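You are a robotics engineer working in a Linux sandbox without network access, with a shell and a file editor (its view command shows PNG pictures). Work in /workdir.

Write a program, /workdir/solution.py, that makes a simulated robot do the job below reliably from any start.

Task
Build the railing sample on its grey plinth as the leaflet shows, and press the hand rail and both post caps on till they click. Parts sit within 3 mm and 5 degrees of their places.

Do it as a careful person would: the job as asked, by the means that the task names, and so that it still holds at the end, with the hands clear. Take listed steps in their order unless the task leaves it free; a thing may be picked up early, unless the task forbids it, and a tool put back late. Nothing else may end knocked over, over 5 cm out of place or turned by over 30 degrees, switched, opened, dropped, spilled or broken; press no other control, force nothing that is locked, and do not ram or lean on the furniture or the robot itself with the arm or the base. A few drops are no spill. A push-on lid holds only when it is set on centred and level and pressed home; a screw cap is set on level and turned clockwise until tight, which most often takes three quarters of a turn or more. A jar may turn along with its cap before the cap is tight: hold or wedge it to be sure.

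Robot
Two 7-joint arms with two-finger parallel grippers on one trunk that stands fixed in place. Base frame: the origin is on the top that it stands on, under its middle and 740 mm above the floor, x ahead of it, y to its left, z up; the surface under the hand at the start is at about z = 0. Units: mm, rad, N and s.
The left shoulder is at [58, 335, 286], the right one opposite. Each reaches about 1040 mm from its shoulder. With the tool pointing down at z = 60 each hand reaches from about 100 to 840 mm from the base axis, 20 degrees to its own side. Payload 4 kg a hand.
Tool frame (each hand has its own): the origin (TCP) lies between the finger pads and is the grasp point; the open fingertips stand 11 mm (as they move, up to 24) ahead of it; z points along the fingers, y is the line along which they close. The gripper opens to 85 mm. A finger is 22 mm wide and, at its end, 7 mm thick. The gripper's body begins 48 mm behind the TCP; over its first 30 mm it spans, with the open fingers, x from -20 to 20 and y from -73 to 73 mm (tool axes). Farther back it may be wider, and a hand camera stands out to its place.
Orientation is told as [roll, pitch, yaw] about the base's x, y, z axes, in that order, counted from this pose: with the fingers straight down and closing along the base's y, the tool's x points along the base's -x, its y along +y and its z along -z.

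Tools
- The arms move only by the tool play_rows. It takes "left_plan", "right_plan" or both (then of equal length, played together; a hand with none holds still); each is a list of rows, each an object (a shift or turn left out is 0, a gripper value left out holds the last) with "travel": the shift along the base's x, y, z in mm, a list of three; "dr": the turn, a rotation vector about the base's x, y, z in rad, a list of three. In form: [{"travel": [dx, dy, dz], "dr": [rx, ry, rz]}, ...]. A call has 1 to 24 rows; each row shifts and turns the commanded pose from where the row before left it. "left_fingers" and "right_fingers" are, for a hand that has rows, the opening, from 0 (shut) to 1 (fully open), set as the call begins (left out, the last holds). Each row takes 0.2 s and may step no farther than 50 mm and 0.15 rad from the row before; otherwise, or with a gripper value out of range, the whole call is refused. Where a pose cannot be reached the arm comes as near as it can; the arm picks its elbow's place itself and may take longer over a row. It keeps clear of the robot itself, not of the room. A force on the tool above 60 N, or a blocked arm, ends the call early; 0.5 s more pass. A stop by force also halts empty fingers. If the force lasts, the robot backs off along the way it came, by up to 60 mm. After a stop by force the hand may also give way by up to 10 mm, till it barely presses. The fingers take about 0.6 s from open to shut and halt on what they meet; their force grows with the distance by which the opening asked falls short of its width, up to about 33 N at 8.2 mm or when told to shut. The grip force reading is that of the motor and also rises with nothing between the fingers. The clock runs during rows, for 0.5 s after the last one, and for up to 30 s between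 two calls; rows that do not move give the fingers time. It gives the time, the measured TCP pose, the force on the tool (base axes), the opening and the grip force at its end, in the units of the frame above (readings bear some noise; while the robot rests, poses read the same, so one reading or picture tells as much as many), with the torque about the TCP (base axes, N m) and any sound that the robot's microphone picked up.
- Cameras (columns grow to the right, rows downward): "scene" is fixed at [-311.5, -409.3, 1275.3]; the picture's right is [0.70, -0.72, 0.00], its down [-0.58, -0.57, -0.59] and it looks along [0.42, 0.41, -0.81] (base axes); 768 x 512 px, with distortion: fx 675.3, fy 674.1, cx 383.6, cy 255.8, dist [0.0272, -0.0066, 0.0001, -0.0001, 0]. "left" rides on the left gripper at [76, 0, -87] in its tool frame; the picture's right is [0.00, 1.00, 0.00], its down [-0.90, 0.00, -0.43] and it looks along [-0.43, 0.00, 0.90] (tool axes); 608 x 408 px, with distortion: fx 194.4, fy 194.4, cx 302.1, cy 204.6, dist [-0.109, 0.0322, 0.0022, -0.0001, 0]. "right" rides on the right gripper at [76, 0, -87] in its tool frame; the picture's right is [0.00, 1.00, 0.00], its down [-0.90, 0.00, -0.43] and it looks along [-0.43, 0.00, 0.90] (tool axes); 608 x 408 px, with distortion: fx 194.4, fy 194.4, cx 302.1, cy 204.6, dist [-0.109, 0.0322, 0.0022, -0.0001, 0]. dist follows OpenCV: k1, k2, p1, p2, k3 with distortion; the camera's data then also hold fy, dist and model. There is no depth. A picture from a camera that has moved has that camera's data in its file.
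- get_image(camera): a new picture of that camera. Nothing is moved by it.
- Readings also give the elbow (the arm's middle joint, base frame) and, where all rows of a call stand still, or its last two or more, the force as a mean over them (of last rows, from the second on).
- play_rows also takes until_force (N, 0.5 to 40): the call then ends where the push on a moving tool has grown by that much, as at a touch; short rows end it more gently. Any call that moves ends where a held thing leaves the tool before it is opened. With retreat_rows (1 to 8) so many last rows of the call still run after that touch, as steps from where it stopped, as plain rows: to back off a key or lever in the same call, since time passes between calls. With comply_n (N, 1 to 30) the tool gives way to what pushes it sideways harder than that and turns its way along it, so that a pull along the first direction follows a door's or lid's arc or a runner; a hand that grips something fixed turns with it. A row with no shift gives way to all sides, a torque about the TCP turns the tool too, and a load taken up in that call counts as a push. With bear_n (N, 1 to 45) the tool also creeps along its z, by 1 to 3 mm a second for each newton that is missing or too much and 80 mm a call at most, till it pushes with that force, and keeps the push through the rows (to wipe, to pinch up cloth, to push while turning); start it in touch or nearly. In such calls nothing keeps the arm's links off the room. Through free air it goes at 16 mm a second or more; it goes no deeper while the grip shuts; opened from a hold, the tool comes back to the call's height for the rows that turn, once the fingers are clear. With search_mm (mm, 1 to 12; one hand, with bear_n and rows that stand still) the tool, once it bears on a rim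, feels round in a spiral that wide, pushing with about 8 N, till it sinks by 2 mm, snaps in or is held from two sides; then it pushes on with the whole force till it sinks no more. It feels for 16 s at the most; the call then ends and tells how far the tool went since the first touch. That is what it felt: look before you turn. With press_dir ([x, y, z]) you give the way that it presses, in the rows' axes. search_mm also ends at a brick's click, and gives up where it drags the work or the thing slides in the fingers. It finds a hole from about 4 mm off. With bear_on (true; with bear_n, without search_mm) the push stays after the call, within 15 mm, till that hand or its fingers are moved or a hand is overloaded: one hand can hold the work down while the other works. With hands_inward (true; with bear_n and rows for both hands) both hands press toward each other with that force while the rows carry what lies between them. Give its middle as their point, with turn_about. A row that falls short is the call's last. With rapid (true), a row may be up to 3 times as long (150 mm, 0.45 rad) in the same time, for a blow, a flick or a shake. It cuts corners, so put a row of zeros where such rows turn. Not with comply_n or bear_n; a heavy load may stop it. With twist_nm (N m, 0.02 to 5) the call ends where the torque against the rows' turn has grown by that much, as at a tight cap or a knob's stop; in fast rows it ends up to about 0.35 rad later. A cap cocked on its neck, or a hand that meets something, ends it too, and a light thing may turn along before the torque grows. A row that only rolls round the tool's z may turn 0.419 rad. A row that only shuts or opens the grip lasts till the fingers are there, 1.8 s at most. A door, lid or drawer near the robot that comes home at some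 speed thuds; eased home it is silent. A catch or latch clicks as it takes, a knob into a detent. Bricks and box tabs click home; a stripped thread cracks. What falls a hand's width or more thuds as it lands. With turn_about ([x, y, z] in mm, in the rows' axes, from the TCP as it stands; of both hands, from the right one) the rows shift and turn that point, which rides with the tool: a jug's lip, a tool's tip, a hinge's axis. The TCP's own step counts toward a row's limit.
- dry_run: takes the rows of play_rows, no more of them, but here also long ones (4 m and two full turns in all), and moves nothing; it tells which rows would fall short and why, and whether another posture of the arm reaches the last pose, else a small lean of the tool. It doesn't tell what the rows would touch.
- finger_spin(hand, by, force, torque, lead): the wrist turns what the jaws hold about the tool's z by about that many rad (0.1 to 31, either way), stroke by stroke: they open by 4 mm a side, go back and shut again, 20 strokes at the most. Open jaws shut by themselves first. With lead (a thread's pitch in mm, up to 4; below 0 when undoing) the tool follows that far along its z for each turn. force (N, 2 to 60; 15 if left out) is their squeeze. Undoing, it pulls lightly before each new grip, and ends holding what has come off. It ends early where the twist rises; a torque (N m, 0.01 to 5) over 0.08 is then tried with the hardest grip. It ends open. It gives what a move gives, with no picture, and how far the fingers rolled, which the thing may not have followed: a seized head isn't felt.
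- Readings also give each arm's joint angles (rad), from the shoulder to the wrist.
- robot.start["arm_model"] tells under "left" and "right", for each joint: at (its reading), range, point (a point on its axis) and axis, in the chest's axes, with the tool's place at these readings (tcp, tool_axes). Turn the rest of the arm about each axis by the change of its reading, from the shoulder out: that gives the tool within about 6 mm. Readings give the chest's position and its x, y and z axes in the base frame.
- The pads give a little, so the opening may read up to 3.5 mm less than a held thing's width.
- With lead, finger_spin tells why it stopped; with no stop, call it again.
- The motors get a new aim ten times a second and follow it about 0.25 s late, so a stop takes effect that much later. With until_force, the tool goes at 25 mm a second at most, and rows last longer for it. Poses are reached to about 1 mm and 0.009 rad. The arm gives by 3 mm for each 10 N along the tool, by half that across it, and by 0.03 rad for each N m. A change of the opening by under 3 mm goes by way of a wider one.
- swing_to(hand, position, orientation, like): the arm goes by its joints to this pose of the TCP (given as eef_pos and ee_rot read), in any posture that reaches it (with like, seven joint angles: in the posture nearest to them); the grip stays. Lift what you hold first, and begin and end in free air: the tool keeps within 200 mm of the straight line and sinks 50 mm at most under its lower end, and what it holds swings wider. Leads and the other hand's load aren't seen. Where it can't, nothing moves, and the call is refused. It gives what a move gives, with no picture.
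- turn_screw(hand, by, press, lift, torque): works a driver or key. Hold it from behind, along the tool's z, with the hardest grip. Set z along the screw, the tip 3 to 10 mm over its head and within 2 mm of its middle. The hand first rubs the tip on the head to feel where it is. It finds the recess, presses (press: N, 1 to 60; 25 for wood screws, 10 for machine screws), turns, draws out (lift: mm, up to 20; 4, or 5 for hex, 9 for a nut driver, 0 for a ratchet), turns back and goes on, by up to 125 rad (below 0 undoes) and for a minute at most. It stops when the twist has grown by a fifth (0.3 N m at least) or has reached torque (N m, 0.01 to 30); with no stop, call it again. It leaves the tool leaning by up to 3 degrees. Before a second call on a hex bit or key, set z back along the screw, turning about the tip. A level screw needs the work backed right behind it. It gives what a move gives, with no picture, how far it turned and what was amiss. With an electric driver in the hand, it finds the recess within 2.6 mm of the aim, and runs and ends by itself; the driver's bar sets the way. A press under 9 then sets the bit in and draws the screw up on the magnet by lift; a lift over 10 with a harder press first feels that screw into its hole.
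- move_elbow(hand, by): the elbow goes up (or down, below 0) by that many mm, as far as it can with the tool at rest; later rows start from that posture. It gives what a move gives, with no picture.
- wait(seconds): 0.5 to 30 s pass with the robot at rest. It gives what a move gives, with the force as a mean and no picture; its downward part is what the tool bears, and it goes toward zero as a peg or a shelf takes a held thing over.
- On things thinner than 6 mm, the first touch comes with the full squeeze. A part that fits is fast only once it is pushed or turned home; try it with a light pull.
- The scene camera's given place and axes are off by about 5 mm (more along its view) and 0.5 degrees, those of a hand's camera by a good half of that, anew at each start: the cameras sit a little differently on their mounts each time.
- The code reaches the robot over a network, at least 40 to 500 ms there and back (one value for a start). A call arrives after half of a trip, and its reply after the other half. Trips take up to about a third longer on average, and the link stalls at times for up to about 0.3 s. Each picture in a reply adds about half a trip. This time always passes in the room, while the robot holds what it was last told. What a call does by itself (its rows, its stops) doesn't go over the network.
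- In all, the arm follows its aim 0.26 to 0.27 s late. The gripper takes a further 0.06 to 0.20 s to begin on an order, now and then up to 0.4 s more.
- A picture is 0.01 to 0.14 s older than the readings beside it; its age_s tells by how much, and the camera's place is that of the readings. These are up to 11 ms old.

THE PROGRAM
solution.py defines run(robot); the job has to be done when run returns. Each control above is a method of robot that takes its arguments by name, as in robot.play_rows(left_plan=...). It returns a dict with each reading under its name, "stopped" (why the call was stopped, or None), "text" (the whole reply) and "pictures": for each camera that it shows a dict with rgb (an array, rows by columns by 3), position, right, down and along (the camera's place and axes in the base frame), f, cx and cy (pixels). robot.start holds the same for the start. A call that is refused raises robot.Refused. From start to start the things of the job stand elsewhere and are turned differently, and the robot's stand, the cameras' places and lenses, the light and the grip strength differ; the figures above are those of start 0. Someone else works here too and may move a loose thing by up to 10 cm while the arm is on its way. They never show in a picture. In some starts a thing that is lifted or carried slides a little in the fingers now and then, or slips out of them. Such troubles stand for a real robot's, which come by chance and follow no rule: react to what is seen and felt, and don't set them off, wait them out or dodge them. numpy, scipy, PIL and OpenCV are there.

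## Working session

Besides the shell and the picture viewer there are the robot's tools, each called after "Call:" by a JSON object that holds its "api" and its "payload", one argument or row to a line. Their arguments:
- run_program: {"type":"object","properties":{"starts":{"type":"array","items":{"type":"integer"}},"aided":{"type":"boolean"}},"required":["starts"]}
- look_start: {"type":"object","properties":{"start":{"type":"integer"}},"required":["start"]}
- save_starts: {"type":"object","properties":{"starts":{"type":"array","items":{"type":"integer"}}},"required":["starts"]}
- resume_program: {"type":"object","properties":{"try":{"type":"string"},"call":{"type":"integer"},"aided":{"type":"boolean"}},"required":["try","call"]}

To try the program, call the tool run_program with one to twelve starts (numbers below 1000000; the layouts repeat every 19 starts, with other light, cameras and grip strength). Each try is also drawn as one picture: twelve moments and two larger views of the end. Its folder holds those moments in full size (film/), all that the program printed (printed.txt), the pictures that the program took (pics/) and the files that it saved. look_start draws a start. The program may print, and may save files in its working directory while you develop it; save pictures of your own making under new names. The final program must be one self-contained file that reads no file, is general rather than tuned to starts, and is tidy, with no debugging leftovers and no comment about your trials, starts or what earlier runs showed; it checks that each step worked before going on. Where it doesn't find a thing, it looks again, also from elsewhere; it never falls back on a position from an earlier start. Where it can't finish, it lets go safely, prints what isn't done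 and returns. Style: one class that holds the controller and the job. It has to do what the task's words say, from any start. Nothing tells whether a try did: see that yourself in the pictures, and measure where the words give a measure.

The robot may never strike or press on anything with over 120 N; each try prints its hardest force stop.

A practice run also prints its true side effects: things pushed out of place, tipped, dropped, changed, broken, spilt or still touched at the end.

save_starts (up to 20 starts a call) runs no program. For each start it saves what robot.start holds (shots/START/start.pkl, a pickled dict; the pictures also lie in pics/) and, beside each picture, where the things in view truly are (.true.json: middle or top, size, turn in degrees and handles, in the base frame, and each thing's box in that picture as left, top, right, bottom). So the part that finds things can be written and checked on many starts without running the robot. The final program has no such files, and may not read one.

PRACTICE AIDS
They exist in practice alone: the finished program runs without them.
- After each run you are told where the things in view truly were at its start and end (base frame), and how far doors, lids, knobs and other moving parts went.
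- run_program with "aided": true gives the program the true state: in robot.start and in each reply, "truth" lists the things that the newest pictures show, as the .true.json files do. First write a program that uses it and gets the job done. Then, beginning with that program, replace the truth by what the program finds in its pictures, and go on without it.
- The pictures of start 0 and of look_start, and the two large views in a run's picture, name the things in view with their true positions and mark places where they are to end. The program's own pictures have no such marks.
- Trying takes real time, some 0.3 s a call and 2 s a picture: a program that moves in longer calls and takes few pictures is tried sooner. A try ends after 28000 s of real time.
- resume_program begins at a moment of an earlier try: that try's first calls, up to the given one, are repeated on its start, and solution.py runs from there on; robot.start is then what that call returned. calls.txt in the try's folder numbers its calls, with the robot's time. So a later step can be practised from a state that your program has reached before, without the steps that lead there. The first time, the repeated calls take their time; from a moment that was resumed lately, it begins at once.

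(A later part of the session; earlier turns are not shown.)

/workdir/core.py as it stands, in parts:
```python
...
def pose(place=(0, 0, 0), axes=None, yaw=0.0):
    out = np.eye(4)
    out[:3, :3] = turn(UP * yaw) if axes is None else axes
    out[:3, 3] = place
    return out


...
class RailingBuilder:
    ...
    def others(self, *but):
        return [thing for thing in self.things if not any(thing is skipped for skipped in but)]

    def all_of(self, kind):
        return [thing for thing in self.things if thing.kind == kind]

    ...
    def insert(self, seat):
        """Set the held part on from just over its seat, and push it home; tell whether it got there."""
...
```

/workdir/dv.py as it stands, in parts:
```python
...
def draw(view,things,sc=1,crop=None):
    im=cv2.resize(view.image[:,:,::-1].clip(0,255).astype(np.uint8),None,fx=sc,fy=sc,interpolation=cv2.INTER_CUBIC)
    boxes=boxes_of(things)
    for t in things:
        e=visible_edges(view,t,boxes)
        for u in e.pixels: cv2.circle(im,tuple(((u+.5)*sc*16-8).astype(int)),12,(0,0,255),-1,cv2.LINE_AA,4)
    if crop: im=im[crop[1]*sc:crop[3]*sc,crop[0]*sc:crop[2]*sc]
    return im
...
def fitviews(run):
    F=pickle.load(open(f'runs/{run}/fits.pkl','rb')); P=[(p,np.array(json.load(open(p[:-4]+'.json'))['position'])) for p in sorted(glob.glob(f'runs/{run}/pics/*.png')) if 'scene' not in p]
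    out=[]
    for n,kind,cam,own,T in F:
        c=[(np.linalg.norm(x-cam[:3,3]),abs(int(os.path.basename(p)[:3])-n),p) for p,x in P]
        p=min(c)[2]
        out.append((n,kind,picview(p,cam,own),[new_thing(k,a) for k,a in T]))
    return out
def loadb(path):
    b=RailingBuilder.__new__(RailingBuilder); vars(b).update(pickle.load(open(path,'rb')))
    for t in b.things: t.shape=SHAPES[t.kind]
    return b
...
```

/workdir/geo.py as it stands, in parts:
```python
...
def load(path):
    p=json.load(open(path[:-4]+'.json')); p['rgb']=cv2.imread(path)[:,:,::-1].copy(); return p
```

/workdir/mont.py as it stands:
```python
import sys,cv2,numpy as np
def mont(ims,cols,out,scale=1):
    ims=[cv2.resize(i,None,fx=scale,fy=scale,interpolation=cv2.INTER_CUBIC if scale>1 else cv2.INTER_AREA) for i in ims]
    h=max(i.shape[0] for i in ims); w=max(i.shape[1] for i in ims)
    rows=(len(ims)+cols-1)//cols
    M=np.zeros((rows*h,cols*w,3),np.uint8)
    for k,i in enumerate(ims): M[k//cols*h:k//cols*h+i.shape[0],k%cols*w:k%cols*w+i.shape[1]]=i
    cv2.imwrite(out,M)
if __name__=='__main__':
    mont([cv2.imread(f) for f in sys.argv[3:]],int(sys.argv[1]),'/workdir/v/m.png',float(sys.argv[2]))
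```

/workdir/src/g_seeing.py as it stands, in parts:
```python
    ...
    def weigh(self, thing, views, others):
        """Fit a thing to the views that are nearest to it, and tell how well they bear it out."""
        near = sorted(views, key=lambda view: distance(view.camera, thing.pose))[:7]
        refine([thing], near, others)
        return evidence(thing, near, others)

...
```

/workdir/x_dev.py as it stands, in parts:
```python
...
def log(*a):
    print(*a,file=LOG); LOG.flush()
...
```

View /workdir/v/m.png

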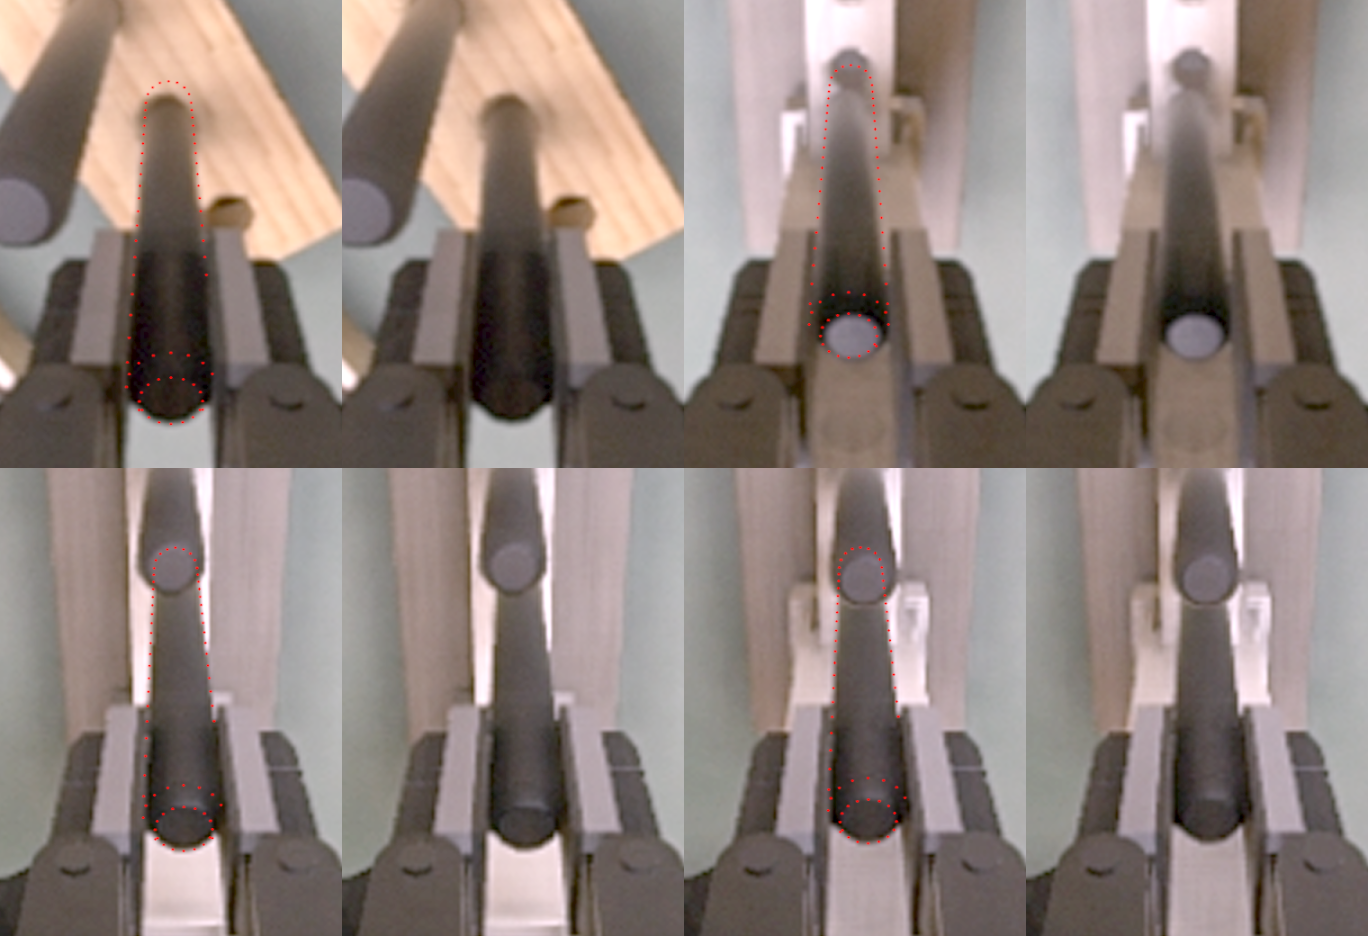

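```bash
cd /workdir; grep -nE 'PICK|INSERT|TROUBLE|PROBE|SLID|LOOK|FOUND|DROP|REFUSED|END' runs/018_start14/log.txt | cut -c1-170 | head -24; 
```

```text
34:PICK #50 skirt left (211.5 140.4 0.0) pitch -0.5 open 72 72 to (336.8 269.5 28.0) cost 5.6 cpu 85
58:INSERT #72 skirt True (0.9 -0.1 0.6)(0.0 -0.0 -0.2) clicked False
62:PICK #75 skirt left (204.4 253.8 0.0) pitch -0.5 open 72 72 to (336.5 -31.7 27.8) cost 4.9 cpu 88
79:SLID #91 skirt (-0.3 -0.8 -5.6)(3.0 0.5 0.3)
90:PROBE #100 skirt at 4.6 True (-1.3 0.0 0.0)(0.0 0.0 0.0)
93:INSERT #102 skirt True (0.1 1.6 0.2)(0.3 -0.1 0.0) clicked False
97:PICK #105 block left (442.6 408.7 -0.0) pitch 0.0 open 38 38 to (336.3 175.1 27.7) cost 0.6 cpu 91
111:TROUBLE #118 the fingers did not get round the block at (443.9 412.2 32.5)
113:LOOK #119 [[444.0, 413.0]]
135:FOUND [('top rail', '(329.8 413.1 9.0)', '(-0.0 -0.0 1.0)'), ('block', '(133.6 -19.8 12.0)', '(0.0 0.0 1.0)')]
136:PICK #153 block right (230.7 62.9 -0.0) pitch 0.0 open 38 38 to (337.0 63.7 27.8) cost 1.2 cpu 126
157:INSERT #172 block True (0.6 0.1 -0.4)(0.0 0.1 -0.1) clicked False
161:PICK #175 block right (133.6 -19.8 0.0) pitch -0.2 open 38 38 to (336.8 173.8 28.1) cost 1.8 cpu 129
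184:INSERT #196 block True (0.2 -0.0 -0.3)(0.1 0.0 0.2) clicked False
188:PICK #199 sleeve right (435.5 -34.2 0.0) pitch 0.0 open 60 60 to (337.9 -31.1 32.6) cost 0.5 cpu 131
211:SLID #220 sleeve (-1.5 0.2 0.0)(-0.2 0.4 -0.2)
246:PROBE #254 sleeve at 18.0 False (0.0 0.0 0.0)(0.0 0.0 0.0)
247:INSERT #254 sleeve False (-0.6 -0.7 18.5)(-0.2 -0.0 -0.1) clicked False
250:SLID #256 sleeve (0.2 0.3 0.0)(0.3 -0.1 0.1)
291:PROBE #295 sleeve at 18.0 False (0.0 0.0 0.0)(0.0 0.0 -0.0)
292:INSERT #295 sleeve False (-0.2 -0.3 18.2)(-0.5 -0.2 -0.0) clicked False
334:PROBE #335 sleeve at 18.4 False (0.0 0.0 0.0)(0.0 -0.0 -0.0)
335:INSERT #335 sleeve False (-0.4 0.5 18.3)(-0.3 -0.2 -0.0) clicked False
338:TROUBLE #337 the sleeve does not go on at (338.9 -32.1 324.2)
```

```bash
cd /workdir; grep -nE 'PICK|INSERT|TROUBLE|PROBE|SLID|LOOK|FOUND|DROP|REFUSED|END' runs/018_start1/log.txt | cut -c1-200 | tail -n +7 | head -24; grep -nE 'PICK|INSERT|TROUBLE|PROBE|SLID|LOOK|FOUND|DROP|REFUSED|END' runs/018_start3/log.txt | cut -c1-170 | head -9;  grep -nE 'PICK|INSERT|TROUBLE|PROBE|SLID|LOOK|FOUND|DROP|REFUSED|END' runs/018_start12/log.txt | cut -c1-170 | head -14 | tail -7
```

```text
84:TROUBLE #83 the block is not where it was at (228.8 -86.0 61.1)
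86:LOOK #84 [[228.0, -85.0]]
120:FOUND [('block', '(287.7 -84.7 12.0)', '(0.0 -0.0 1.0)')]
121:PICK #136 block left (287.7 -84.7 0.0) pitch 0.0 open 38 38 to (387.2 64.7 28.1) cost 0.4 cpu 125
140:INSERT #153 block True (-0.1 -0.4 -0.3)(0.1 -0.2 0.1) clicked False
144:PICK #156 block left (575.0 89.5 0.0) pitch 0.0 open 38 38 to (387.0 174.9 28.2) cost 0.6 cpu 127
159:SLID #170 block (0.1 0.2 -0.2)(-0.1 2.8 -0.1)
164:INSERT #173 block True (1.0 -0.4 0.1)(-0.1 -0.1 -0.0) clicked False
168:PICK #176 sleeve right (372.5 -362.2 0.0) pitch 0.0 open 60 60 to (386.6 -30.4 32.0) cost 1.3 cpu 128
188:DROP sleeve (386.4 -53.7 148.8)
189:TROUBLE #195 test drop at (386.1 -54.2 328.2)
191:LOOK #196 [[228.0, -85.0], [386.0, -54.0]]
226:FOUND [('rack', '(344.5 -115.3 15.0)', '(0.0 0.0 1.0)'), ('baluster', '(237.3 -100.2 70.3)', '(-0.0 0.0 1.0)'), ('sleeve', '(283.1 -219.5 38.3)', '(0.4 -0.9 -0.1)'), ('baluster', '(308.1 -113.6 62
227:PICK #252 sleeve right (561.2 -149.7 0.0) pitch 0.0 open 60 60 to (387.4 -30.6 32.0) cost 1.4 cpu 432
240:SLID #264 sleeve (0.3 -1.3 -0.1)(-0.1 -0.1 0.2)
255:PROBE #277 sleeve at 14.1 True (-0.0 1.3 -0.0)(-0.0 0.0 0.0)
258:INSERT #279 sleeve True (-0.5 -1.0 0.1)(-0.1 0.2 0.3) clicked False
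262:PICK #282 sleeve left (265.0 -134.1 53.1) pitch 1.76 open 60 60 to (270.0 100.0 0.0) cost 12.5 cpu 437
280:  #299 REFUSED swing_to it found no way there; nothing moved [270.00000000000006, 115.30026973438095, 183.39001125771352]
282:  #301 REFUSED swing_to it found no way there; nothing moved [270.00000000000006, 115.30026973438095, 183.39001125771352]
284:  #303 REFUSED swing_to it found no way there; nothing moved [270.00000000000006, 115.30026973438095, 183.39001125771352]
286:  #305 REFUSED swing_to it found no way there; nothing moved [270.00000000000006, 115.30026973438095, 183.39001125771352]
288:  #307 REFUSED swing_to it found no way there; nothing moved [270.00000000000006, 115.30026973438095, 183.39001125771352]
289:TROUBLE #307 the left arm finds no free way at (289.2 401.5 400.1)
19:PICK #26 skirt right (204.1 81.6 0.0) pitch 0.5 open 72 72 to (386.7 270.1 28.0) cost 4.8 cpu 49
37:DROP skirt (388.1 269.1 148.0)
38:TROUBLE #43 test drop at (365.1 269.1 174.8)
40:LOOK #44 [[388.0, 269.0]]
48:FOUND [('skirt', '(387.8 265.4 46.1)', '(0.3 -0.1 0.9)')]
49:PICK #54 skirt left (144.3 -84.9 0.0) pitch 0.5 open 72 72 to (386.8 -29.9 28.0) cost 5.6 cpu 61
70:INSERT #73 skirt True (-0.2 0.5 0.2)(0.0 0.1 -0.2) clicked False
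74:TROUBLE #76 no grasp suits the skirt
76:TROUBLE #77 no grasp suits the skirt
96:DROP block (386.6 292.5 55.2)
97:TROUBLE #94 test drop at (387.9 292.5 86.9)
99:LOOK #95 [[387.0, 293.0]]
105:FOUND [('block', '(409.4 278.1 12.0)', '(-0.0 0.0 1.0)')]
106:PICK #103 block left (447.6 399.2 0.0) pitch 0.0 open 38 38 to (337.2 374.6 27.8) cost 1.0 cpu 60
127:INSERT #122 block True (0.4 0.1 0.1)(-0.1 -0.1 0.1) clicked False
131:TROUBLE #125 no grasp suits the block
```

```bash
cd /workdir; sed -n '76,96p;226,226p' runs/018_start14/log.txt | cut -c1-180; sed -n '226p;262,300p' runs/018_start1/log.txt | cut -c1-420; cat > t20.py <<'E'
from dv import *
ims=[]
for a in sys.argv[1:]:
    run,ns=a.split(':'); ns=[int(x) for x in ns.split(',')]
    for n,k,v,T in fitviews(run):
        if n in ns and k!='plinth':
            ims.append(draw(v,T[:1],3,(202,100,402,330))); cv2.putText(ims[-1],f'{n} {k}',(5,20),0,0.7,(255,255,255),2)
mont(ims,4,'v/m.png',0.65)
E
python t20.py 018_start14:91,94,105,220
```

```text
  #89 288s  l d=(44.5 -190.5 35.9) > (248.6 41.3 77.3) F(0.2 0.6 -0.7) w 55.8 
  #90 292s  l d=(63.5 -73.1 98.0) > (313.7 -31.7 174.6) F(0.3 -0.3 -0.2) w 55.8 
  #91 fit skirt (0.2 0.1 -5.2)(3.2 0.4 0.1) sup 0.77 gaps 0.00 seen 79
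SLID #91 skirt (-0.3 -0.8 -5.6)(3.0 0.5 0.3)
  #91 fit plinth (1.8 0.4 -0.0)(0.0 0.0 -0.0) sup 0.75 gaps 0.00 seen 306
  #92 295s  l uf=6 d=(-3.0 2.0 -11.5) > (309.9 -29.7 162.6) F(0.1 -0.5 0.2) w 55.8 
  #93 297s  l uf=5 d=(0.0 0.0 -16.0) > (310.3 -29.8 146.7) F(-0.5 -0.4 0.0) w 55.8 
  #94 301s  l uf=5 d=(0.0 0.0 -79.0) > (311.0 -30.1 68.2) F(-0.7 -0.1 0.2) w 55.8 
  #95 303s  l uf=5 d=(0.0 0.0 -15.0) > (311.2 -29.3 64.0) F(-0.7 -0.2 -0.1) w 55.8 TOUCH
  #96 fit skirt (0.4 1.2 0.9)(-1.0 -0.2 -0.3) sup 0.92 gaps 0.00 seen 62
  #97 305s  l uf=4 d=(-0.8 0.9 2.5) > (310.7 -28.2 66.6) F(0.4 -0.3 -0.4) w 55.8 
  #98 307s  l uf=5 d=(0.0 0.0 -8.5) > (310.7 -29.1 62.0) F(-0.3 0.3 4.5) w 55.8 
  #99 308s  l uf=4 d=(-0.3 -1.9 4.5) > (309.6 -31.1 63.1) F(0.6 -0.1 -0.3) w 55.8 
  #100 310s  l uf=5 d=(0.0 0.0 -8.5) > (309.4 -30.7 61.5) F(-0.1 0.8 0.5) w 55.8 TOUCH
PROBE #100 skirt at 4.6 True (-1.3 0.0 0.0)(0.0 0.0 0.0)
  #101 311s  l uf=5 d=(1.0 -0.3 -8.0) > (309.6 -30.9 60.8) F(0.3 -0.1 -0.3) w 55.8 TOUCH
  #102 313s  l uf=10 d=(0.8 -0.1 -12.3) > (309.0 -30.9 59.8) F(-0.5 0.4 -0.6) w 55.8 TOUCH
INSERT #102 skirt True (0.1 1.6 0.2)(0.3 -0.1 0.0) clicked False
  #103 314s  l fingers=72 > (310.0 -31.6 59.9) F(0.6 -1.0 0.4) w 71.7 
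  #104 316s  l d=(1.0 -0.7 60.1) > (312.3 -31.4 120.1) F(0.1 0.0 0.3) w 71.7 
  #105 fit skirt (0.2 1.3 2.7)(-2.5 0.3 -0.4) sup 0.80 gaps 0.00 seen 85
  #235 548s  r uf=4 d=(0.7 1.8 2.2) > (338.7 -30.7 229.6) F(-3.1 -0.7 -2.4) w 43.8 
FOUND [('rack', '(344.5 -115.3 15.0)', '(0.0 0.0 1.0)'), ('baluster', '(237.3 -100.2 70.3)', '(-0.0 0.0 1.0)'), ('sleeve', '(283.1 -219.5 38.3)', '(0.4 -0.9 -0.1)'), ('baluster', '(308.1 -113.6 62.3)', '(0.0 -0.0 1.0)'), ('baluster', '(450.4 -138.1 70.3)', '(0.0 0.0 1.0)')]
PICK #282 sleeve left (265.0 -134.1 53.1) pitch 1.76 open 60 60 to (270.0 100.0 0.0) cost 12.5 cpu 437
  #283 758s sw r  > (452.8 -253.2 279.7) F(-0.2 -0.3 0.0) w 60.4 
  #284 763s sw r  > (145.9 -637.9 399.8) F(1.0 0.6 -0.1) w 60.4 
  #285 764s  l fingers=60 > (151.1 508.5 449.8) F(-0.6 -0.8 -0.7) w 60.0 
  #286 770s sw l  > (543.9 89.8 399.6) F(-0.1 -0.4 0.1) w 60.0 
  #287 773s sw l  > (327.8 -284.6 104.0) F(-0.6 0.2 0.1) w 60.0 
  #288 fit sleeve (0.2 0.1 -0.6)(0.0 0.1 0.0) sup 0.93 gaps 0.00 seen 78
  #289 774s  l uf=6 d=(-0.7 0.4 -6.0) > (327.3 -284.2 96.9) F(-1.0 -0.7 -1.7) w 60.0 
  #290 776s  l uf=6 d=(0.2 0.2 0.6) > (328.5 -284.2 98.9) F(0.0 -0.6 0.0) w 60.0 
  #291 776s  l uf=6 d=(-1.0 0.2 -1.4) > (327.2 -283.8 96.7) F(0.3 -1.2 -0.1) w 60.0 
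  #292 780s  l uf=5 d=(0.0 0.0 -53.0) > (326.1 -283.0 43.3) F(-0.4 -0.4 1.0) w 60.0 
  #293 782s  l fingers=0 > (326.6 -283.1 43.9) F(0.3 0.6 0.5) w 43.8 
  #294 fit sleeve (-0.1 -0.7 -0.1)(-0.5 0.1 -0.3) sup 0.84 gaps 0.00 seen 60
  #295 784s  l uf=15 d=(0.0 0.0 14.0) > (327.6 -283.5 57.8) F(0.0 -0.5 -1.6) w 43.8 
SWINGCARRY sleeve
  #296 785s  l d=(0.1 0.5 14.3) > (327.4 -282.7 71.9) F(-0.4 -0.6 -2.4) w 43.8 
  #297 793s sw l  > (330.3 -282.7 201.4) F(0.2 0.5 -2.4) w 43.8 
  #298 797s sw l  > (248.4 181.5 400.1) F(0.1 -0.3 -2.1) w 43.8 
  #299 REFUSED swing_to it found no way there; nothing moved [270.00000000000006, 115.30026973438095, 183.39001125771352]
  #300 800s sw l  > (290.1 260.9 400.0) F(-0.3 0.3 -1.7) w 43.8 
  #301 REFUSED swing_to it found no way there; nothing moved [270.00000000000006, 115.30026973438095, 183.39001125771352]
  #302 804s sw l  > (300.0 318.1 400.2) F(0.5 0.1 -2.1) w 43.8 
  #303 REFUSED swing_to it found no way there; nothing moved [270.00000000000006, 115.30026973438095, 183.39001125771352]
  #304 807s sw l  > (293.5 387.2 400.4) F(0.3 -0.9 -1.9) w 43.8 
  #305 REFUSED swing_to it found no way there; nothing moved [270.00000000000006, 115.30026973438095, 183.39001125771352]
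  #306 811s sw l  > (289.2 401.5 400.1) F(-0.4 -0.2 -1.5) w 43.8 
  #307 REFUSED swing_to it found no way there; nothing moved [270.00000000000006, 115.30026973438095, 183.39001125771352]
TROUBLE #307 the left arm finds no free way at (289.2 401.5 400.1)
SWINGCARRY sleeve
  #308 812s  l d=(-0.2 0.5 15.1) > (289.2 401.7 415.4) F(-0.6 -0.3 -1.1) w 43.8 
TROUBLE #308 in recovery the left arm finds no free way
SWINGCARRY sleeve
  #309 843s  l d=(0.0 0.2 15.3) > (289.3 402.0 431.0) F(-0.5 0.2 -1.9) w 43.8 
TROUBLE #309 in recovery the left arm finds no free way
SWINGCARRY sleeve
  #310 875s  l d=(0.1 0.3 15.6) > (289.1 402.5 445.8) F(0.2 -1.2 -1.8) w 43.8 
TROUBLE #310 in recovery the left arm finds no free way
SWINGCARRY sleeve
  #311 906s  l d=(-0.2 0.5 14.8) > (289.6 403.3 461.1) F(-0.5 0.1 -1.7) w 43.8 
```

View /workdir/v/m.png

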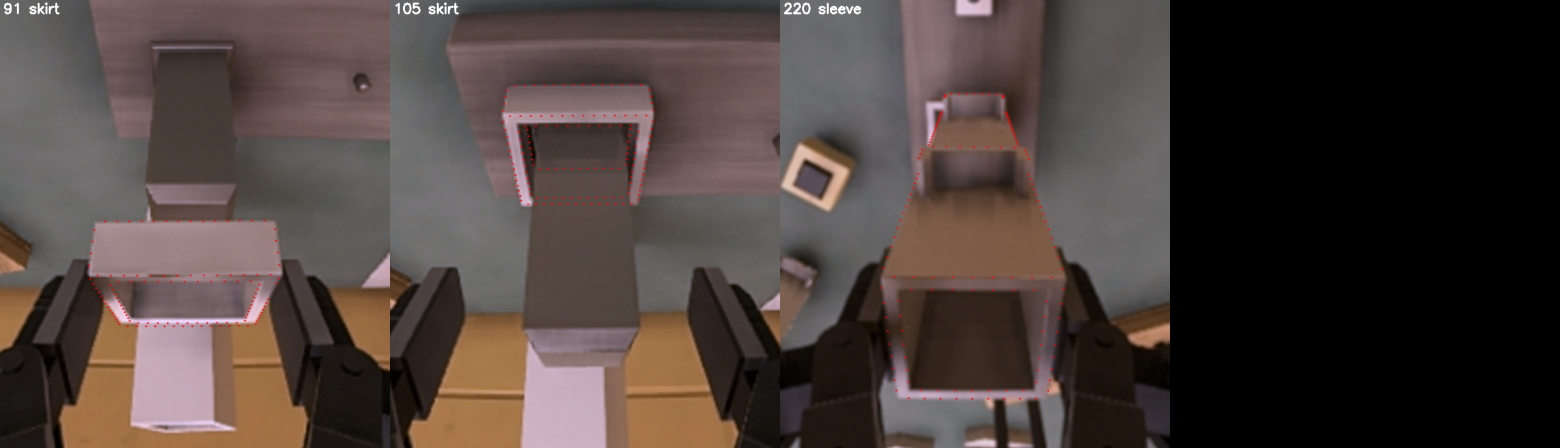

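```bash
cd /workdir; grep -n 'SURVEY' runs/018_start1/log.txt | cut -c1-600; sed -n '68,92p' runs/018_start1/log.txt | cut -c1-170; grep -n MISSING runs/018_start1/log.txt; ls runs/018_start1/film; python mont.py 3 0.7 runs/018_start1/film/0[0-5]*.png
```

```text
18:SURVEY [('plinth', [387.0, 119.6], 90.0), ('leaflet', [622.3, 409.6], 0.1), ('hand rail', [372.5, 502.3], -0.2), ('bottom rail', [384.1, 366.4], 0.3), ('top rail', [403.4, 435.1], 177.8), ('rack', [312.3, -235.7], 167.9), ('light', [531.9, -20.6], 39.0), ('light', [515.8, -296.5], 4.6), ('skirt', [156.6, 539.2], 46.8), ('skirt', [219.2, -380.3], 44.2), ('cap', [337.9, 572.8], 78.6), ('cap', [227.8, 275.8], 57.9), ('block', [228.4, -85.3], -2.7), ('block', [574.8, 90.0], -1.5), ('sleeve', [561.4, -149.6], 170.1), ('sleeve', [372.4, -362.7], 115.4)] 13 cpu 47.017737943
  #70 194s  l uf=5 d=(-0.1 0.1 -15.9) > (410.4 -30.1 142.5) F(-0.3 0.2 -0.8) w 56.1 
  #71 198s  l uf=5 d=(0.0 0.0 -79.0) > (410.1 -29.9 64.3) F(-0.5 -0.8 0.5) w 56.1 
  #72 200s  l uf=5 d=(0.0 0.0 -15.0) > (411.1 -30.4 54.7) F(-0.4 0.0 0.3) w 56.1 TOUCH
  #73 202s  l uf=10 d=(-0.6 0.7 -10.7) > (410.7 -30.3 54.6) F(0.7 0.5 0.2) w 56.1 TOUCH
INSERT #73 skirt True (-0.7 -0.2 -0.3)(0.1 0.1 0.2) clicked False
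  #74 203s  l fingers=72 > (410.7 -30.3 54.5) F(1.0 0.6 -0.6) w 71.6 
  #75 205s  l d=(0.0 0.0 59.9) > (409.0 -29.4 114.8) F(-0.1 0.2 0.6) w 71.6 
  #76 fit skirt (0.0 0.8 0.1)(-0.1 0.0 -0.0) sup 1.00 gaps 0.00 seen 14
PICK #76 block left (228.4 -85.3 0.0) pitch 0.0 open 38 38 to (386.9 65.2 28.1) cost 0.5 cpu 57
  #77 207s  l fingers=38 > (410.0 -30.0 114.5) F(1.0 -0.2 0.7) w 37.8 
  #78 210s sw l  > (411.0 -29.9 244.3) F(-0.8 -0.5 -0.1) w 37.8 
  #79 214s sw l  > (228.3 -84.8 81.4) F(-0.3 -0.2 -0.3) w 37.8 
  #80 216s  l uf=6 d=(0.0 -0.0 -20.0) > (228.2 -85.2 60.9) F(0.6 -0.5 0.1) w 37.8 
  #81 217s  l uf=6 d=(0.2 -0.1 -0.0) > (228.2 -85.0 60.7) F(0.3 0.4 -1.3) w 37.8 
  #82 218s  l uf=6 d=(0.2 -0.3 0.2) > (228.8 -86.0 61.1) F(-0.2 -0.6 0.7) w 37.8 
  #83 fit block FAILED sup 0.04 gaps 1.00 seen 42
TROUBLE #83 the block is not where it was at (228.8 -86.0 61.1)
  #84 220s  l d=(0.0 0.0 40.0) > (229.3 -85.8 101.3) F(-1.0 0.2 0.5) w 37.8 
LOOK #84 [[228.0, -85.0]]
  #85 223s sw l  > (380.4 -159.8 290.1) F(-0.4 0.2 0.0) w 37.8 
  #87 226s sw l  > (379.6 -9.5 290.5) F(0.0 1.3 -0.2) w 37.8 
  #89 228s sw l  > (219.4 -48.5 290.1) F(-0.4 0.3 0.3) w 37.8 
  #91 231s sw l  > (219.5 -198.9 289.4) F(-0.1 0.5 -0.1) w 37.8 
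MISSING ['baluster']
  #93 245s sw l  > (112.0 -66.4 400.6) F(0.7 -0.2 -0.3) w 37.8 
17:MISSING []
91:MISSING ['baluster']
103:MISSING ['baluster']
119:MISSING ['baluster']
199:MISSING ['sleeve', 'baluster']
210:MISSING ['baluster']
225:MISSING ['baluster']
00_0s.png
01_31s.png
02_65s.png
03_139s.png
04_174s.png
05_223s.png
06_296s.png
07_384s.png
08_477s.png
09_693s.png
10_875s.png
11_1084s.png
```

View /workdir/v/m.png

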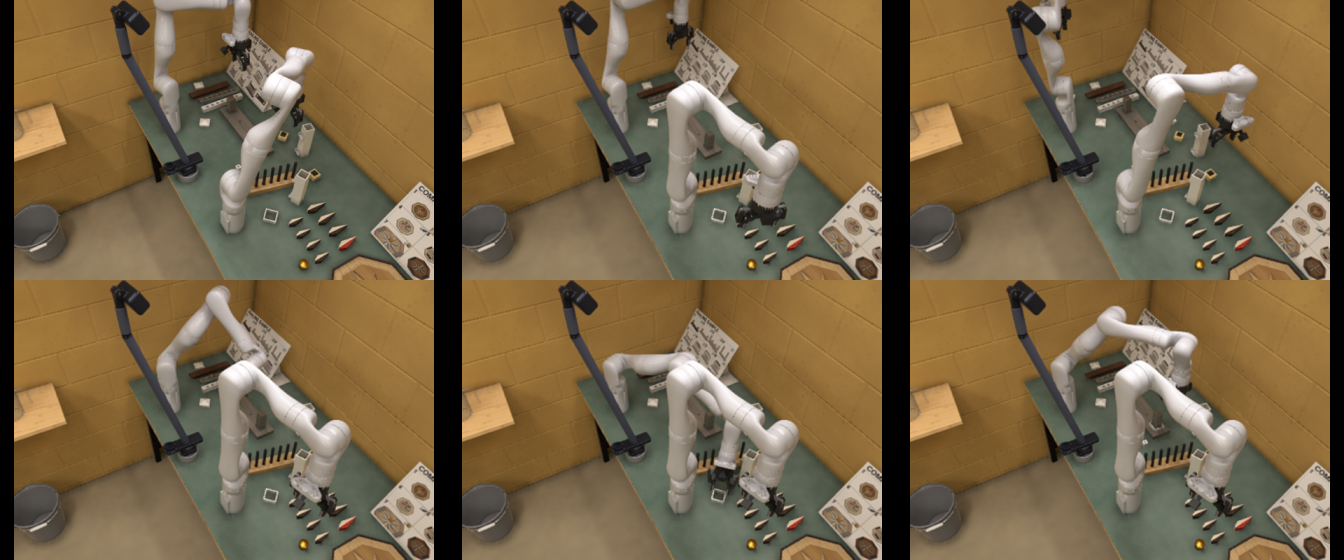

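```bash
cd /workdir; python - <<'E'
import cv2,glob
from mont import mont
F=sorted(glob.glob('runs/018_start1/film/*.png'))
print(cv2.imread(F[0]).shape)
mont([cv2.imread(f)[100:340,240:520] for f in [F[0]]+F[6:11]],3,'v/m.png',1.8)
E
sed -n '168,192p' runs/018_start1/log.txt | cut -c1-170; sed -n '92,120p' runs/018_start1/log.txt | cut -c1-130 | grep -v ' sw '; python - <<'E'
import sys; sys.path.insert(0,'/workdir')
from dv import *
for s in (84,136,196,252):
    b=loadb(f'/workdir/runs/018_start1/state_{s}.pkl'); print(s,[(t.kind[:4],t.pose[:3,3].round().tolist()) for t in b.things if t.kind in('rack','baluster')])
E
```

```text
(400, 640, 3)
PICK #176 sleeve right (372.5 -362.2 0.0) pitch 0.0 open 60 60 to (386.6 -30.4 32.0) cost 1.3 cpu 128
  #177 453s sw l  > (243.4 484.6 400.6) F(-0.4 0.7 0.0) w 38.1 
  #178 455s sw l  > (113.1 522.7 450.1) F(0.8 0.0 -1.0) w 38.1 
  #179 456s  r fingers=60 > (145.7 -638.7 400.1) F(1.1 -0.4 -0.3) w 59.9 
  #180 460s sw r  > (287.4 -407.1 279.9) F(0.5 0.9 0.9) w 59.9 
  #181 462s sw r  > (372.6 -361.7 243.3) F(0.0 0.7 -0.1) w 60.5 
  #182 464s  r uf=6 d=(-0.0 0.0 -20.0) > (372.4 -362.1 223.1) F(-0.1 0.4 0.2) w 60.1 
  #183 465s  r uf=6 d=(0.1 -0.1 -0.1) > (372.7 -362.5 223.4) F(-0.1 0.5 0.2) w 60.3 
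  #184 466s  r uf=6 d=(-0.2 0.3 -0.4) > (372.6 -362.2 221.9) F(0.1 0.2 0.5) w 60.1 
  #185 fit sleeve (0.1 0.6 0.0)(-0.0 0.0 0.0) sup 0.95 gaps 0.00 seen 79
  #186 468s  r uf=6 d=(-0.6 -0.1 -4.9) > (372.0 -362.1 216.8) F(-0.4 0.9 -0.1) w 60.1 
  #187 468s  r uf=6 d=(-0.0 -0.2 0.2) > (372.0 -361.9 217.9) F(0.2 -0.1 -0.6) w 60.4 
  #188 469s  r uf=6 d=(-0.0 -0.4 -0.9) > (371.7 -363.4 216.4) F(-1.2 -0.5 0.1) w 60.1 
  #189 472s  r uf=5 d=(0.3 1.1 -38.0) > (372.2 -362.1 179.0) F(0.1 0.6 0.7) w 60.1 
  #190 474s  r fingers=0 > (372.2 -362.1 179.1) F(-0.4 0.4 0.5) w 44.4 
  #191 fit sleeve (0.1 0.0 0.7)(-0.1 -0.1 -0.0) sup 0.94 gaps 0.00 seen 96
  #192 476s  r uf=15 d=(0.0 0.0 14.0) > (372.0 -362.5 193.4) F(-0.2 0.5 -1.4) w 44.4 
  #193 482s  r d=(-7.3 238.2 64.3) > (364.9 -123.4 257.5) F(-1.3 -0.4 -1.1) w 44.4 
  #194 485s  r d=(20.9 68.6 69.9) > (386.0 -54.1 327.9) F(0.8 -0.3 -0.2) w 44.4 
  #195 486s  r fingers=50 > (386.1 -54.2 328.2) F(-0.1 -0.6 -0.5) w 50.3 
DROP sleeve (386.4 -53.7 148.8)
TROUBLE #195 test drop at (386.1 -54.2 328.2)
  #196 488s  r d=(0.6 1.3 41.6) > (386.1 -53.6 369.4) F(0.7 0.1 0.7) w 50.3 
LOOK #196 [[228.0, -85.0], [386.0, -54.0]]
  #197 490s sw r  > (378.3 -8.9 290.2) F(0.1 -0.7 0.9) w 50.3 
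MISSING ['baluster']
MISSING ['baluster']
FOUND [('block', '(287.7 -84.7 12.0)', '(0.0 -0.0 1.0)')]
84 [('rack', [312.0, -236.0, 0.0]), ('balu', [417.0, -261.0, 8.0]), ('balu', [382.0, -253.0, 8.0]), ('balu', [347.0, -244.0, 8.0]), ('balu', [312.0, -237.0, 8.0]), ('balu', [277.0, -230.0, 8.0]), ('balu', [242.0, -222.0, 8.0]), ('balu', [206.0, -214.0, 8.0])]
136 [('rack', [312.0, -236.0, 0.0]), ('balu', [417.0, -263.0, 8.0]), ('balu', [382.0, -253.0, 8.0])]
196 [('rack', [312.0, -236.0, 0.0]), ('balu', [417.0, -263.0, 8.0]), ('balu', [382.0, -253.0, 8.0])]
252 [('rack', [344.0, -115.0, 0.0]), ('balu', [237.0, -100.0, 8.0]), ('balu', [308.0, -114.0, 0.0]), ('balu', [450.0, -138.0, 8.0])]
```

View /workdir/v/m.png

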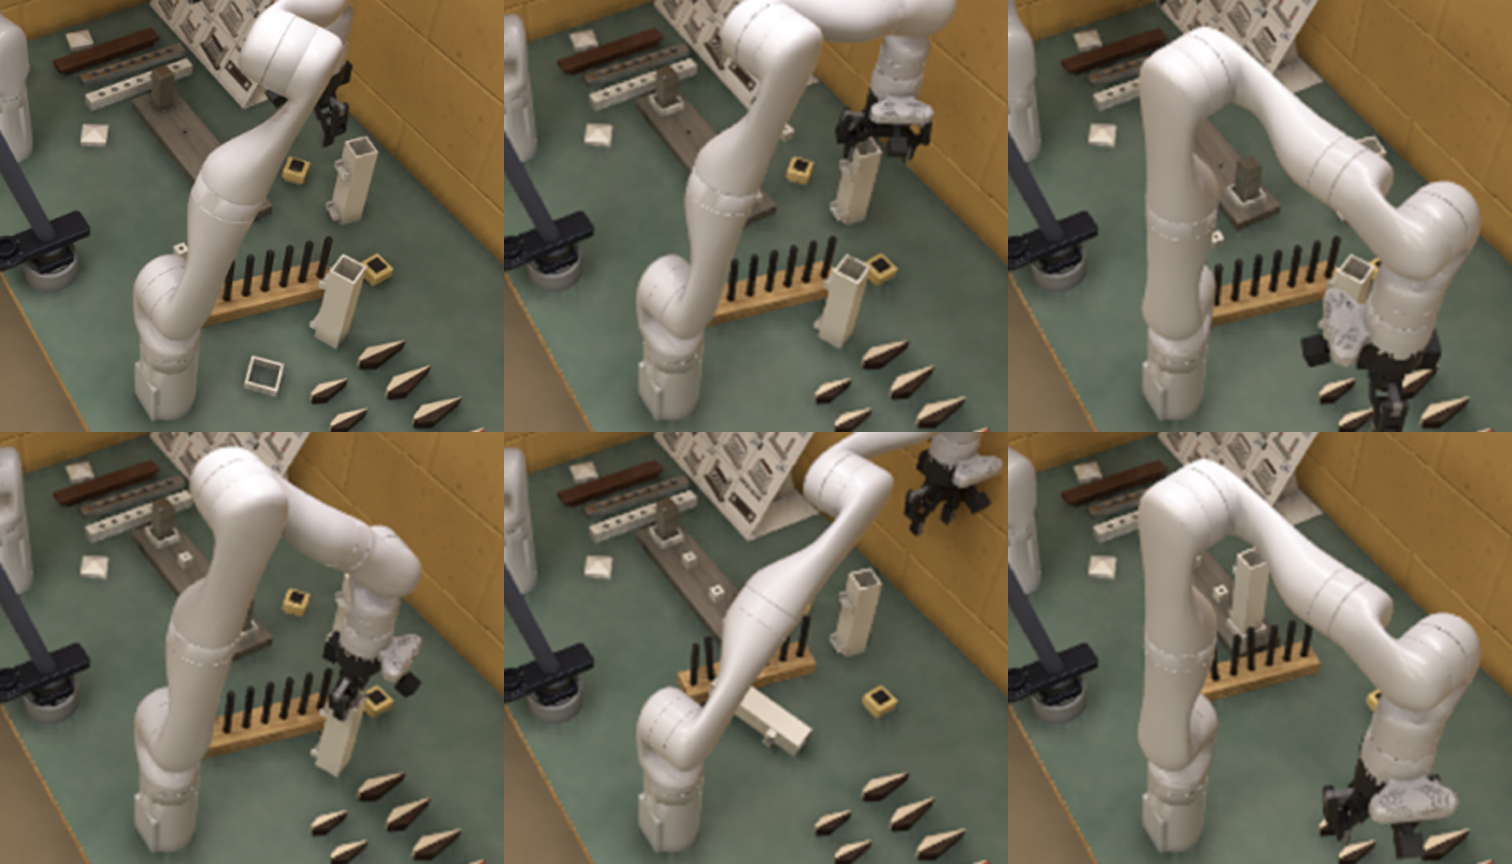

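```bash
cd /workdir; cat > st.py <<'E'
import re,sys,glob,collections,numpy as np
np.set_printoptions(precision=1,suppress=True,linewidth=200)
num=r'\(([-\d. ]+)\)\(([-\d. ]+)\)'
V=collections.defaultdict(list)
for f in sorted(sum([glob.glob(f'runs/{r}*/log.txt') for r in sys.argv[1:]],[])):
    L=open(f).read().split('\n')
    for i,l in enumerate(L):
        m=re.match(r'INSERT #\d+ (.*) True '+num,l)
        if m:
            a=np.array((m[2]+' '+m[3]).split(),float)
            for l2 in L[i+1:i+9]:
                m2=re.search(r'fit '+m[1]+' '+num+r' sup ([\d.]+) gaps [\d.]+ seen (\d+)',l2)
                if m2: V[m[1]].append(np.r_[a,np.array((m2[1]+' '+m2[2]).split(),float),float(m2[3]),float(m2[4])]); break
    t=open(f).read()
    print(f.split('/')[1],'picks',t.count('PICK'),'slipouts',re.findall(r'the (.*) slipped out',t),'moved',re.findall(r'the (.*) is not where',t)[:3])
for k,v in V.items():
    v=np.array(v); s=v[:,:6]+v[:,6:12]
    print(k,len(v),'\n  felt rms',np.sqrt((v[:,:6]**2).mean(0)),'max',np.abs(v[:,:6]).max(0),'\n  seen mean',s.mean(0),'rms',np.sqrt((s**2).mean(0)),'max',np.abs(s).max(0),'minsup',v[:,12].min().round(2),'minseen',v[:,13].min())
E
python st.py 015 017 018
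```

```text
015_start0 picks 8 slipouts [] moved []
015_start10 picks 14 slipouts [] moved []
015_start2 picks 14 slipouts ['baluster'] moved []
015_start7 picks 19 slipouts [] moved ['plinth', 'plinth', 'plinth']
017_start7 picks 5 slipouts [] moved []
018_start1 picks 8 slipouts [] moved ['block']
018_start12 picks 4 slipouts [] moved []
018_start13 picks 15 slipouts [] moved ['plinth']
018_start14 picks 14 slipouts [] moved ['plinth']
018_start15 picks 21 slipouts [] moved ['plinth']
018_start17 picks 23 slipouts [] moved []
018_start3 picks 2 slipouts [] moved []
018_start4 picks 17 slipouts [] moved ['plinth']
018_start5 picks 12 slipouts ['skirt'] moved []
018_start9 picks 6 slipouts [] moved []
skirt 27 
  felt rms [0.6 0.5 0.8 0.1 0.2 0.2] max [1.7 1.6 3.2 0.4 0.8 0.4] 
  seen mean [ 0.1 -0.1  0.5 -0.2 -0.2  0.1] rms [0.7 1.  1.1 0.6 0.7 0.4] max [1.5 2.9 2.9 2.2 1.8 1.1] minsup 0.57 minseen 14.0
block 25 
  felt rms [0.5 0.4 0.4 0.1 0.1 0.1] max [1.4 1.6 1.4 0.3 0.3 0.3] 
  seen mean [-0.2  0.   0.   0.1 -0.2  0.2] rms [0.6 0.4 0.5 0.4 0.5 0.4] max [1.6 1.  1.6 0.9 1.2 0.8] minsup 0.86 minseen 17.0
sleeve 28 
  felt rms [1.  1.  0.7 0.2 0.2 0.1] max [2.3 2.3 2.3 0.5 0.4 0.3] 
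  seen mean [-0.4  0.4  0.5  0.   0.   0. ] rms [1.2 1.  0.7 0.2 0.2 0.3] max [3.5 2.2 1.4 0.4 0.3 0.6] minsup 0.89 minseen 45.0
bottom rail 8 
  felt rms [0.7 0.3 0.7 0.2 0.2 0.2] max [1.1 0.6 1.5 0.4 0.5 0.4] 
  seen mean [-0.7 -0.  -0.3 -0.1 -0.2 -0.1] rms [1.1 0.5 0.7 0.2 0.4 0.2] max [2.1 0.9 1.2 0.3 0.7 0.3] minsup 0.88 minseen 132.0
baluster 49 
  felt rms [0.7 0.4 1.4 0.2 0.1 0.1] max [1.4 1.1 3.5 0.5 0.4 0.4] 
  seen mean [ 0.3  0.1 -1.  -0.  -0.1 -0. ] rms [0.7 0.5 1.4 0.2 0.3 0.2] max [1.5 1.4 3.2 0.6 0.9 0.5] minsup 0.74 minseen 17.0
top rail 2 
  felt rms [0.5 0.4 0.8 0.1 0.1 0.1] max [0.7 0.4 1.  0.2 0.1 0.1] 
  seen mean [ 0.4  0.1  0.3 -0.2 -0.1 -0.2] rms [0.5 0.2 0.7 0.2 0.2 0.2] max [0.5 0.2 1.  0.2 0.2 0.3] minsup 0.78 minseen 131.0
hand rail 5 
  felt rms [0.8 0.6 0.4 0.1 0.2 0.2] max [1.1 0.9 0.8 0.2 0.5 0.2] 
  seen mean [ 1.5 -0.2 -2.  -0.1 -0.1 -0.1] rms [2.4 0.4 2.2 0.2 0.6 0.1] max [3.8 0.6 3.5 0.3 1.  0.1] minsup 0.87 minseen 83.0
light 4 
  felt rms [0.4 0.2 0.8 0.2 0.2 0.1] max [0.6 0.3 1.1 0.2 0.3 0.2] 
  seen mean [-0.4 -0.5  0.4 -0.1 -0.3  0.2] rms [1.2 0.6 0.9 0.4 0.7 0.3] max [2.  0.9 1.7 0.7 1.4 0.5] minsup 0.85 minseen 75.0
cap 4 
  felt rms [1.  0.7 0.9 0.2 0.1 0.2] max [1.6 1.2 1.4 0.2 0.2 0.3] 
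  seen mean [-0.3  0.1  1.   0.2  0.3 -0.3] rms [0.7 0.4 1.  0.6 0.5 0.4] max [1.1 0.6 1.4 1.1 0.8 0.7] minsup 0.81 minseen 79.0
```

```bash
cd /workdir; ls runs/018_start1/look*; cat > t21.py <<'E'
from dv import *
b=loadb('runs/018_start1/state_84.pkl')
V,area,T=pickle.load(open(sorted(glob.glob('runs/018_start1/look_*.pkl'),key=lambda p:int(p.split('_')[-1][:-4]))[0],'rb'))
for v in V: v.image=v.image.astype(np.float32)
for t in b.all_of('baluster'):
    p=t.pose; e=b.weigh(t,V,b.others(t)); print((t.pose[:3,3]-p[:3,3]),{k:np.round(x,2) for k,x in vars(e).items()})
mont([draw(v,b.all_of('baluster'),1) for v in V[:2]],2,'v/m.png',1.2)
E
python t21.py
```

```text
runs/018_start1/look_111.pkl
runs/018_start1/look_136.pkl
runs/018_start1/look_210.pkl
runs/018_start1/look_226.pkl
runs/018_start1/look_252.pkl
runs/018_start1/look_92.pkl
[ 0.15 -2.21 -0.  ] {'merit': np.float64(0.27), 'seen': np.float64(39.01), 'support': np.float64(0.85), 'gaps': np.float64(0.0), 'colour': array([33.48, 23.1 , 15.76])}
[ 0.48 -2.05  0.  ] {'merit': np.float64(0.3), 'seen': np.float64(41.4), 'support': np.float64(0.78), 'gaps': np.float64(0.0), 'colour': array([34.23, 23.94, 17.29])}
[-0.02 -2.63  0.  ] {'merit': np.float64(0.24), 'seen': np.float64(44.0), 'support': np.float64(0.74), 'gaps': np.float64(0.0), 'colour': array([36.8 , 25.39, 18.11])}
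[-0.65 -2.74  0.  ] {'merit': np.float64(0.28), 'seen': np.float64(48.84), 'support': np.float64(0.79), 'gaps': np.float64(0.0), 'colour': array([37.  , 25.76, 18.16])}
[-0.39 -2.3   0.  ] {'merit': np.float64(0.26), 'seen': np.float64(60.23), 'support': np.float64(0.8), 'gaps': np.float64(0.0), 'colour': array([38.55, 26.73, 18.45])}
[-0.61 -2.86  0.  ] {'merit': np.float64(0.3), 'seen': np.float64(78.39), 'support': np.float64(0.84), 'gaps': np.float64(0.0), 'colour': array([37.82, 26.13, 18.12])}
[ 0.04 -2.53 -0.  ] {'merit': np.float64(0.31), 'seen': np.float64(91.11), 'support': np.float64(0.75), 'gaps': np.float64(0.0), 'colour': array([40.64, 28.68, 20.83])}
```

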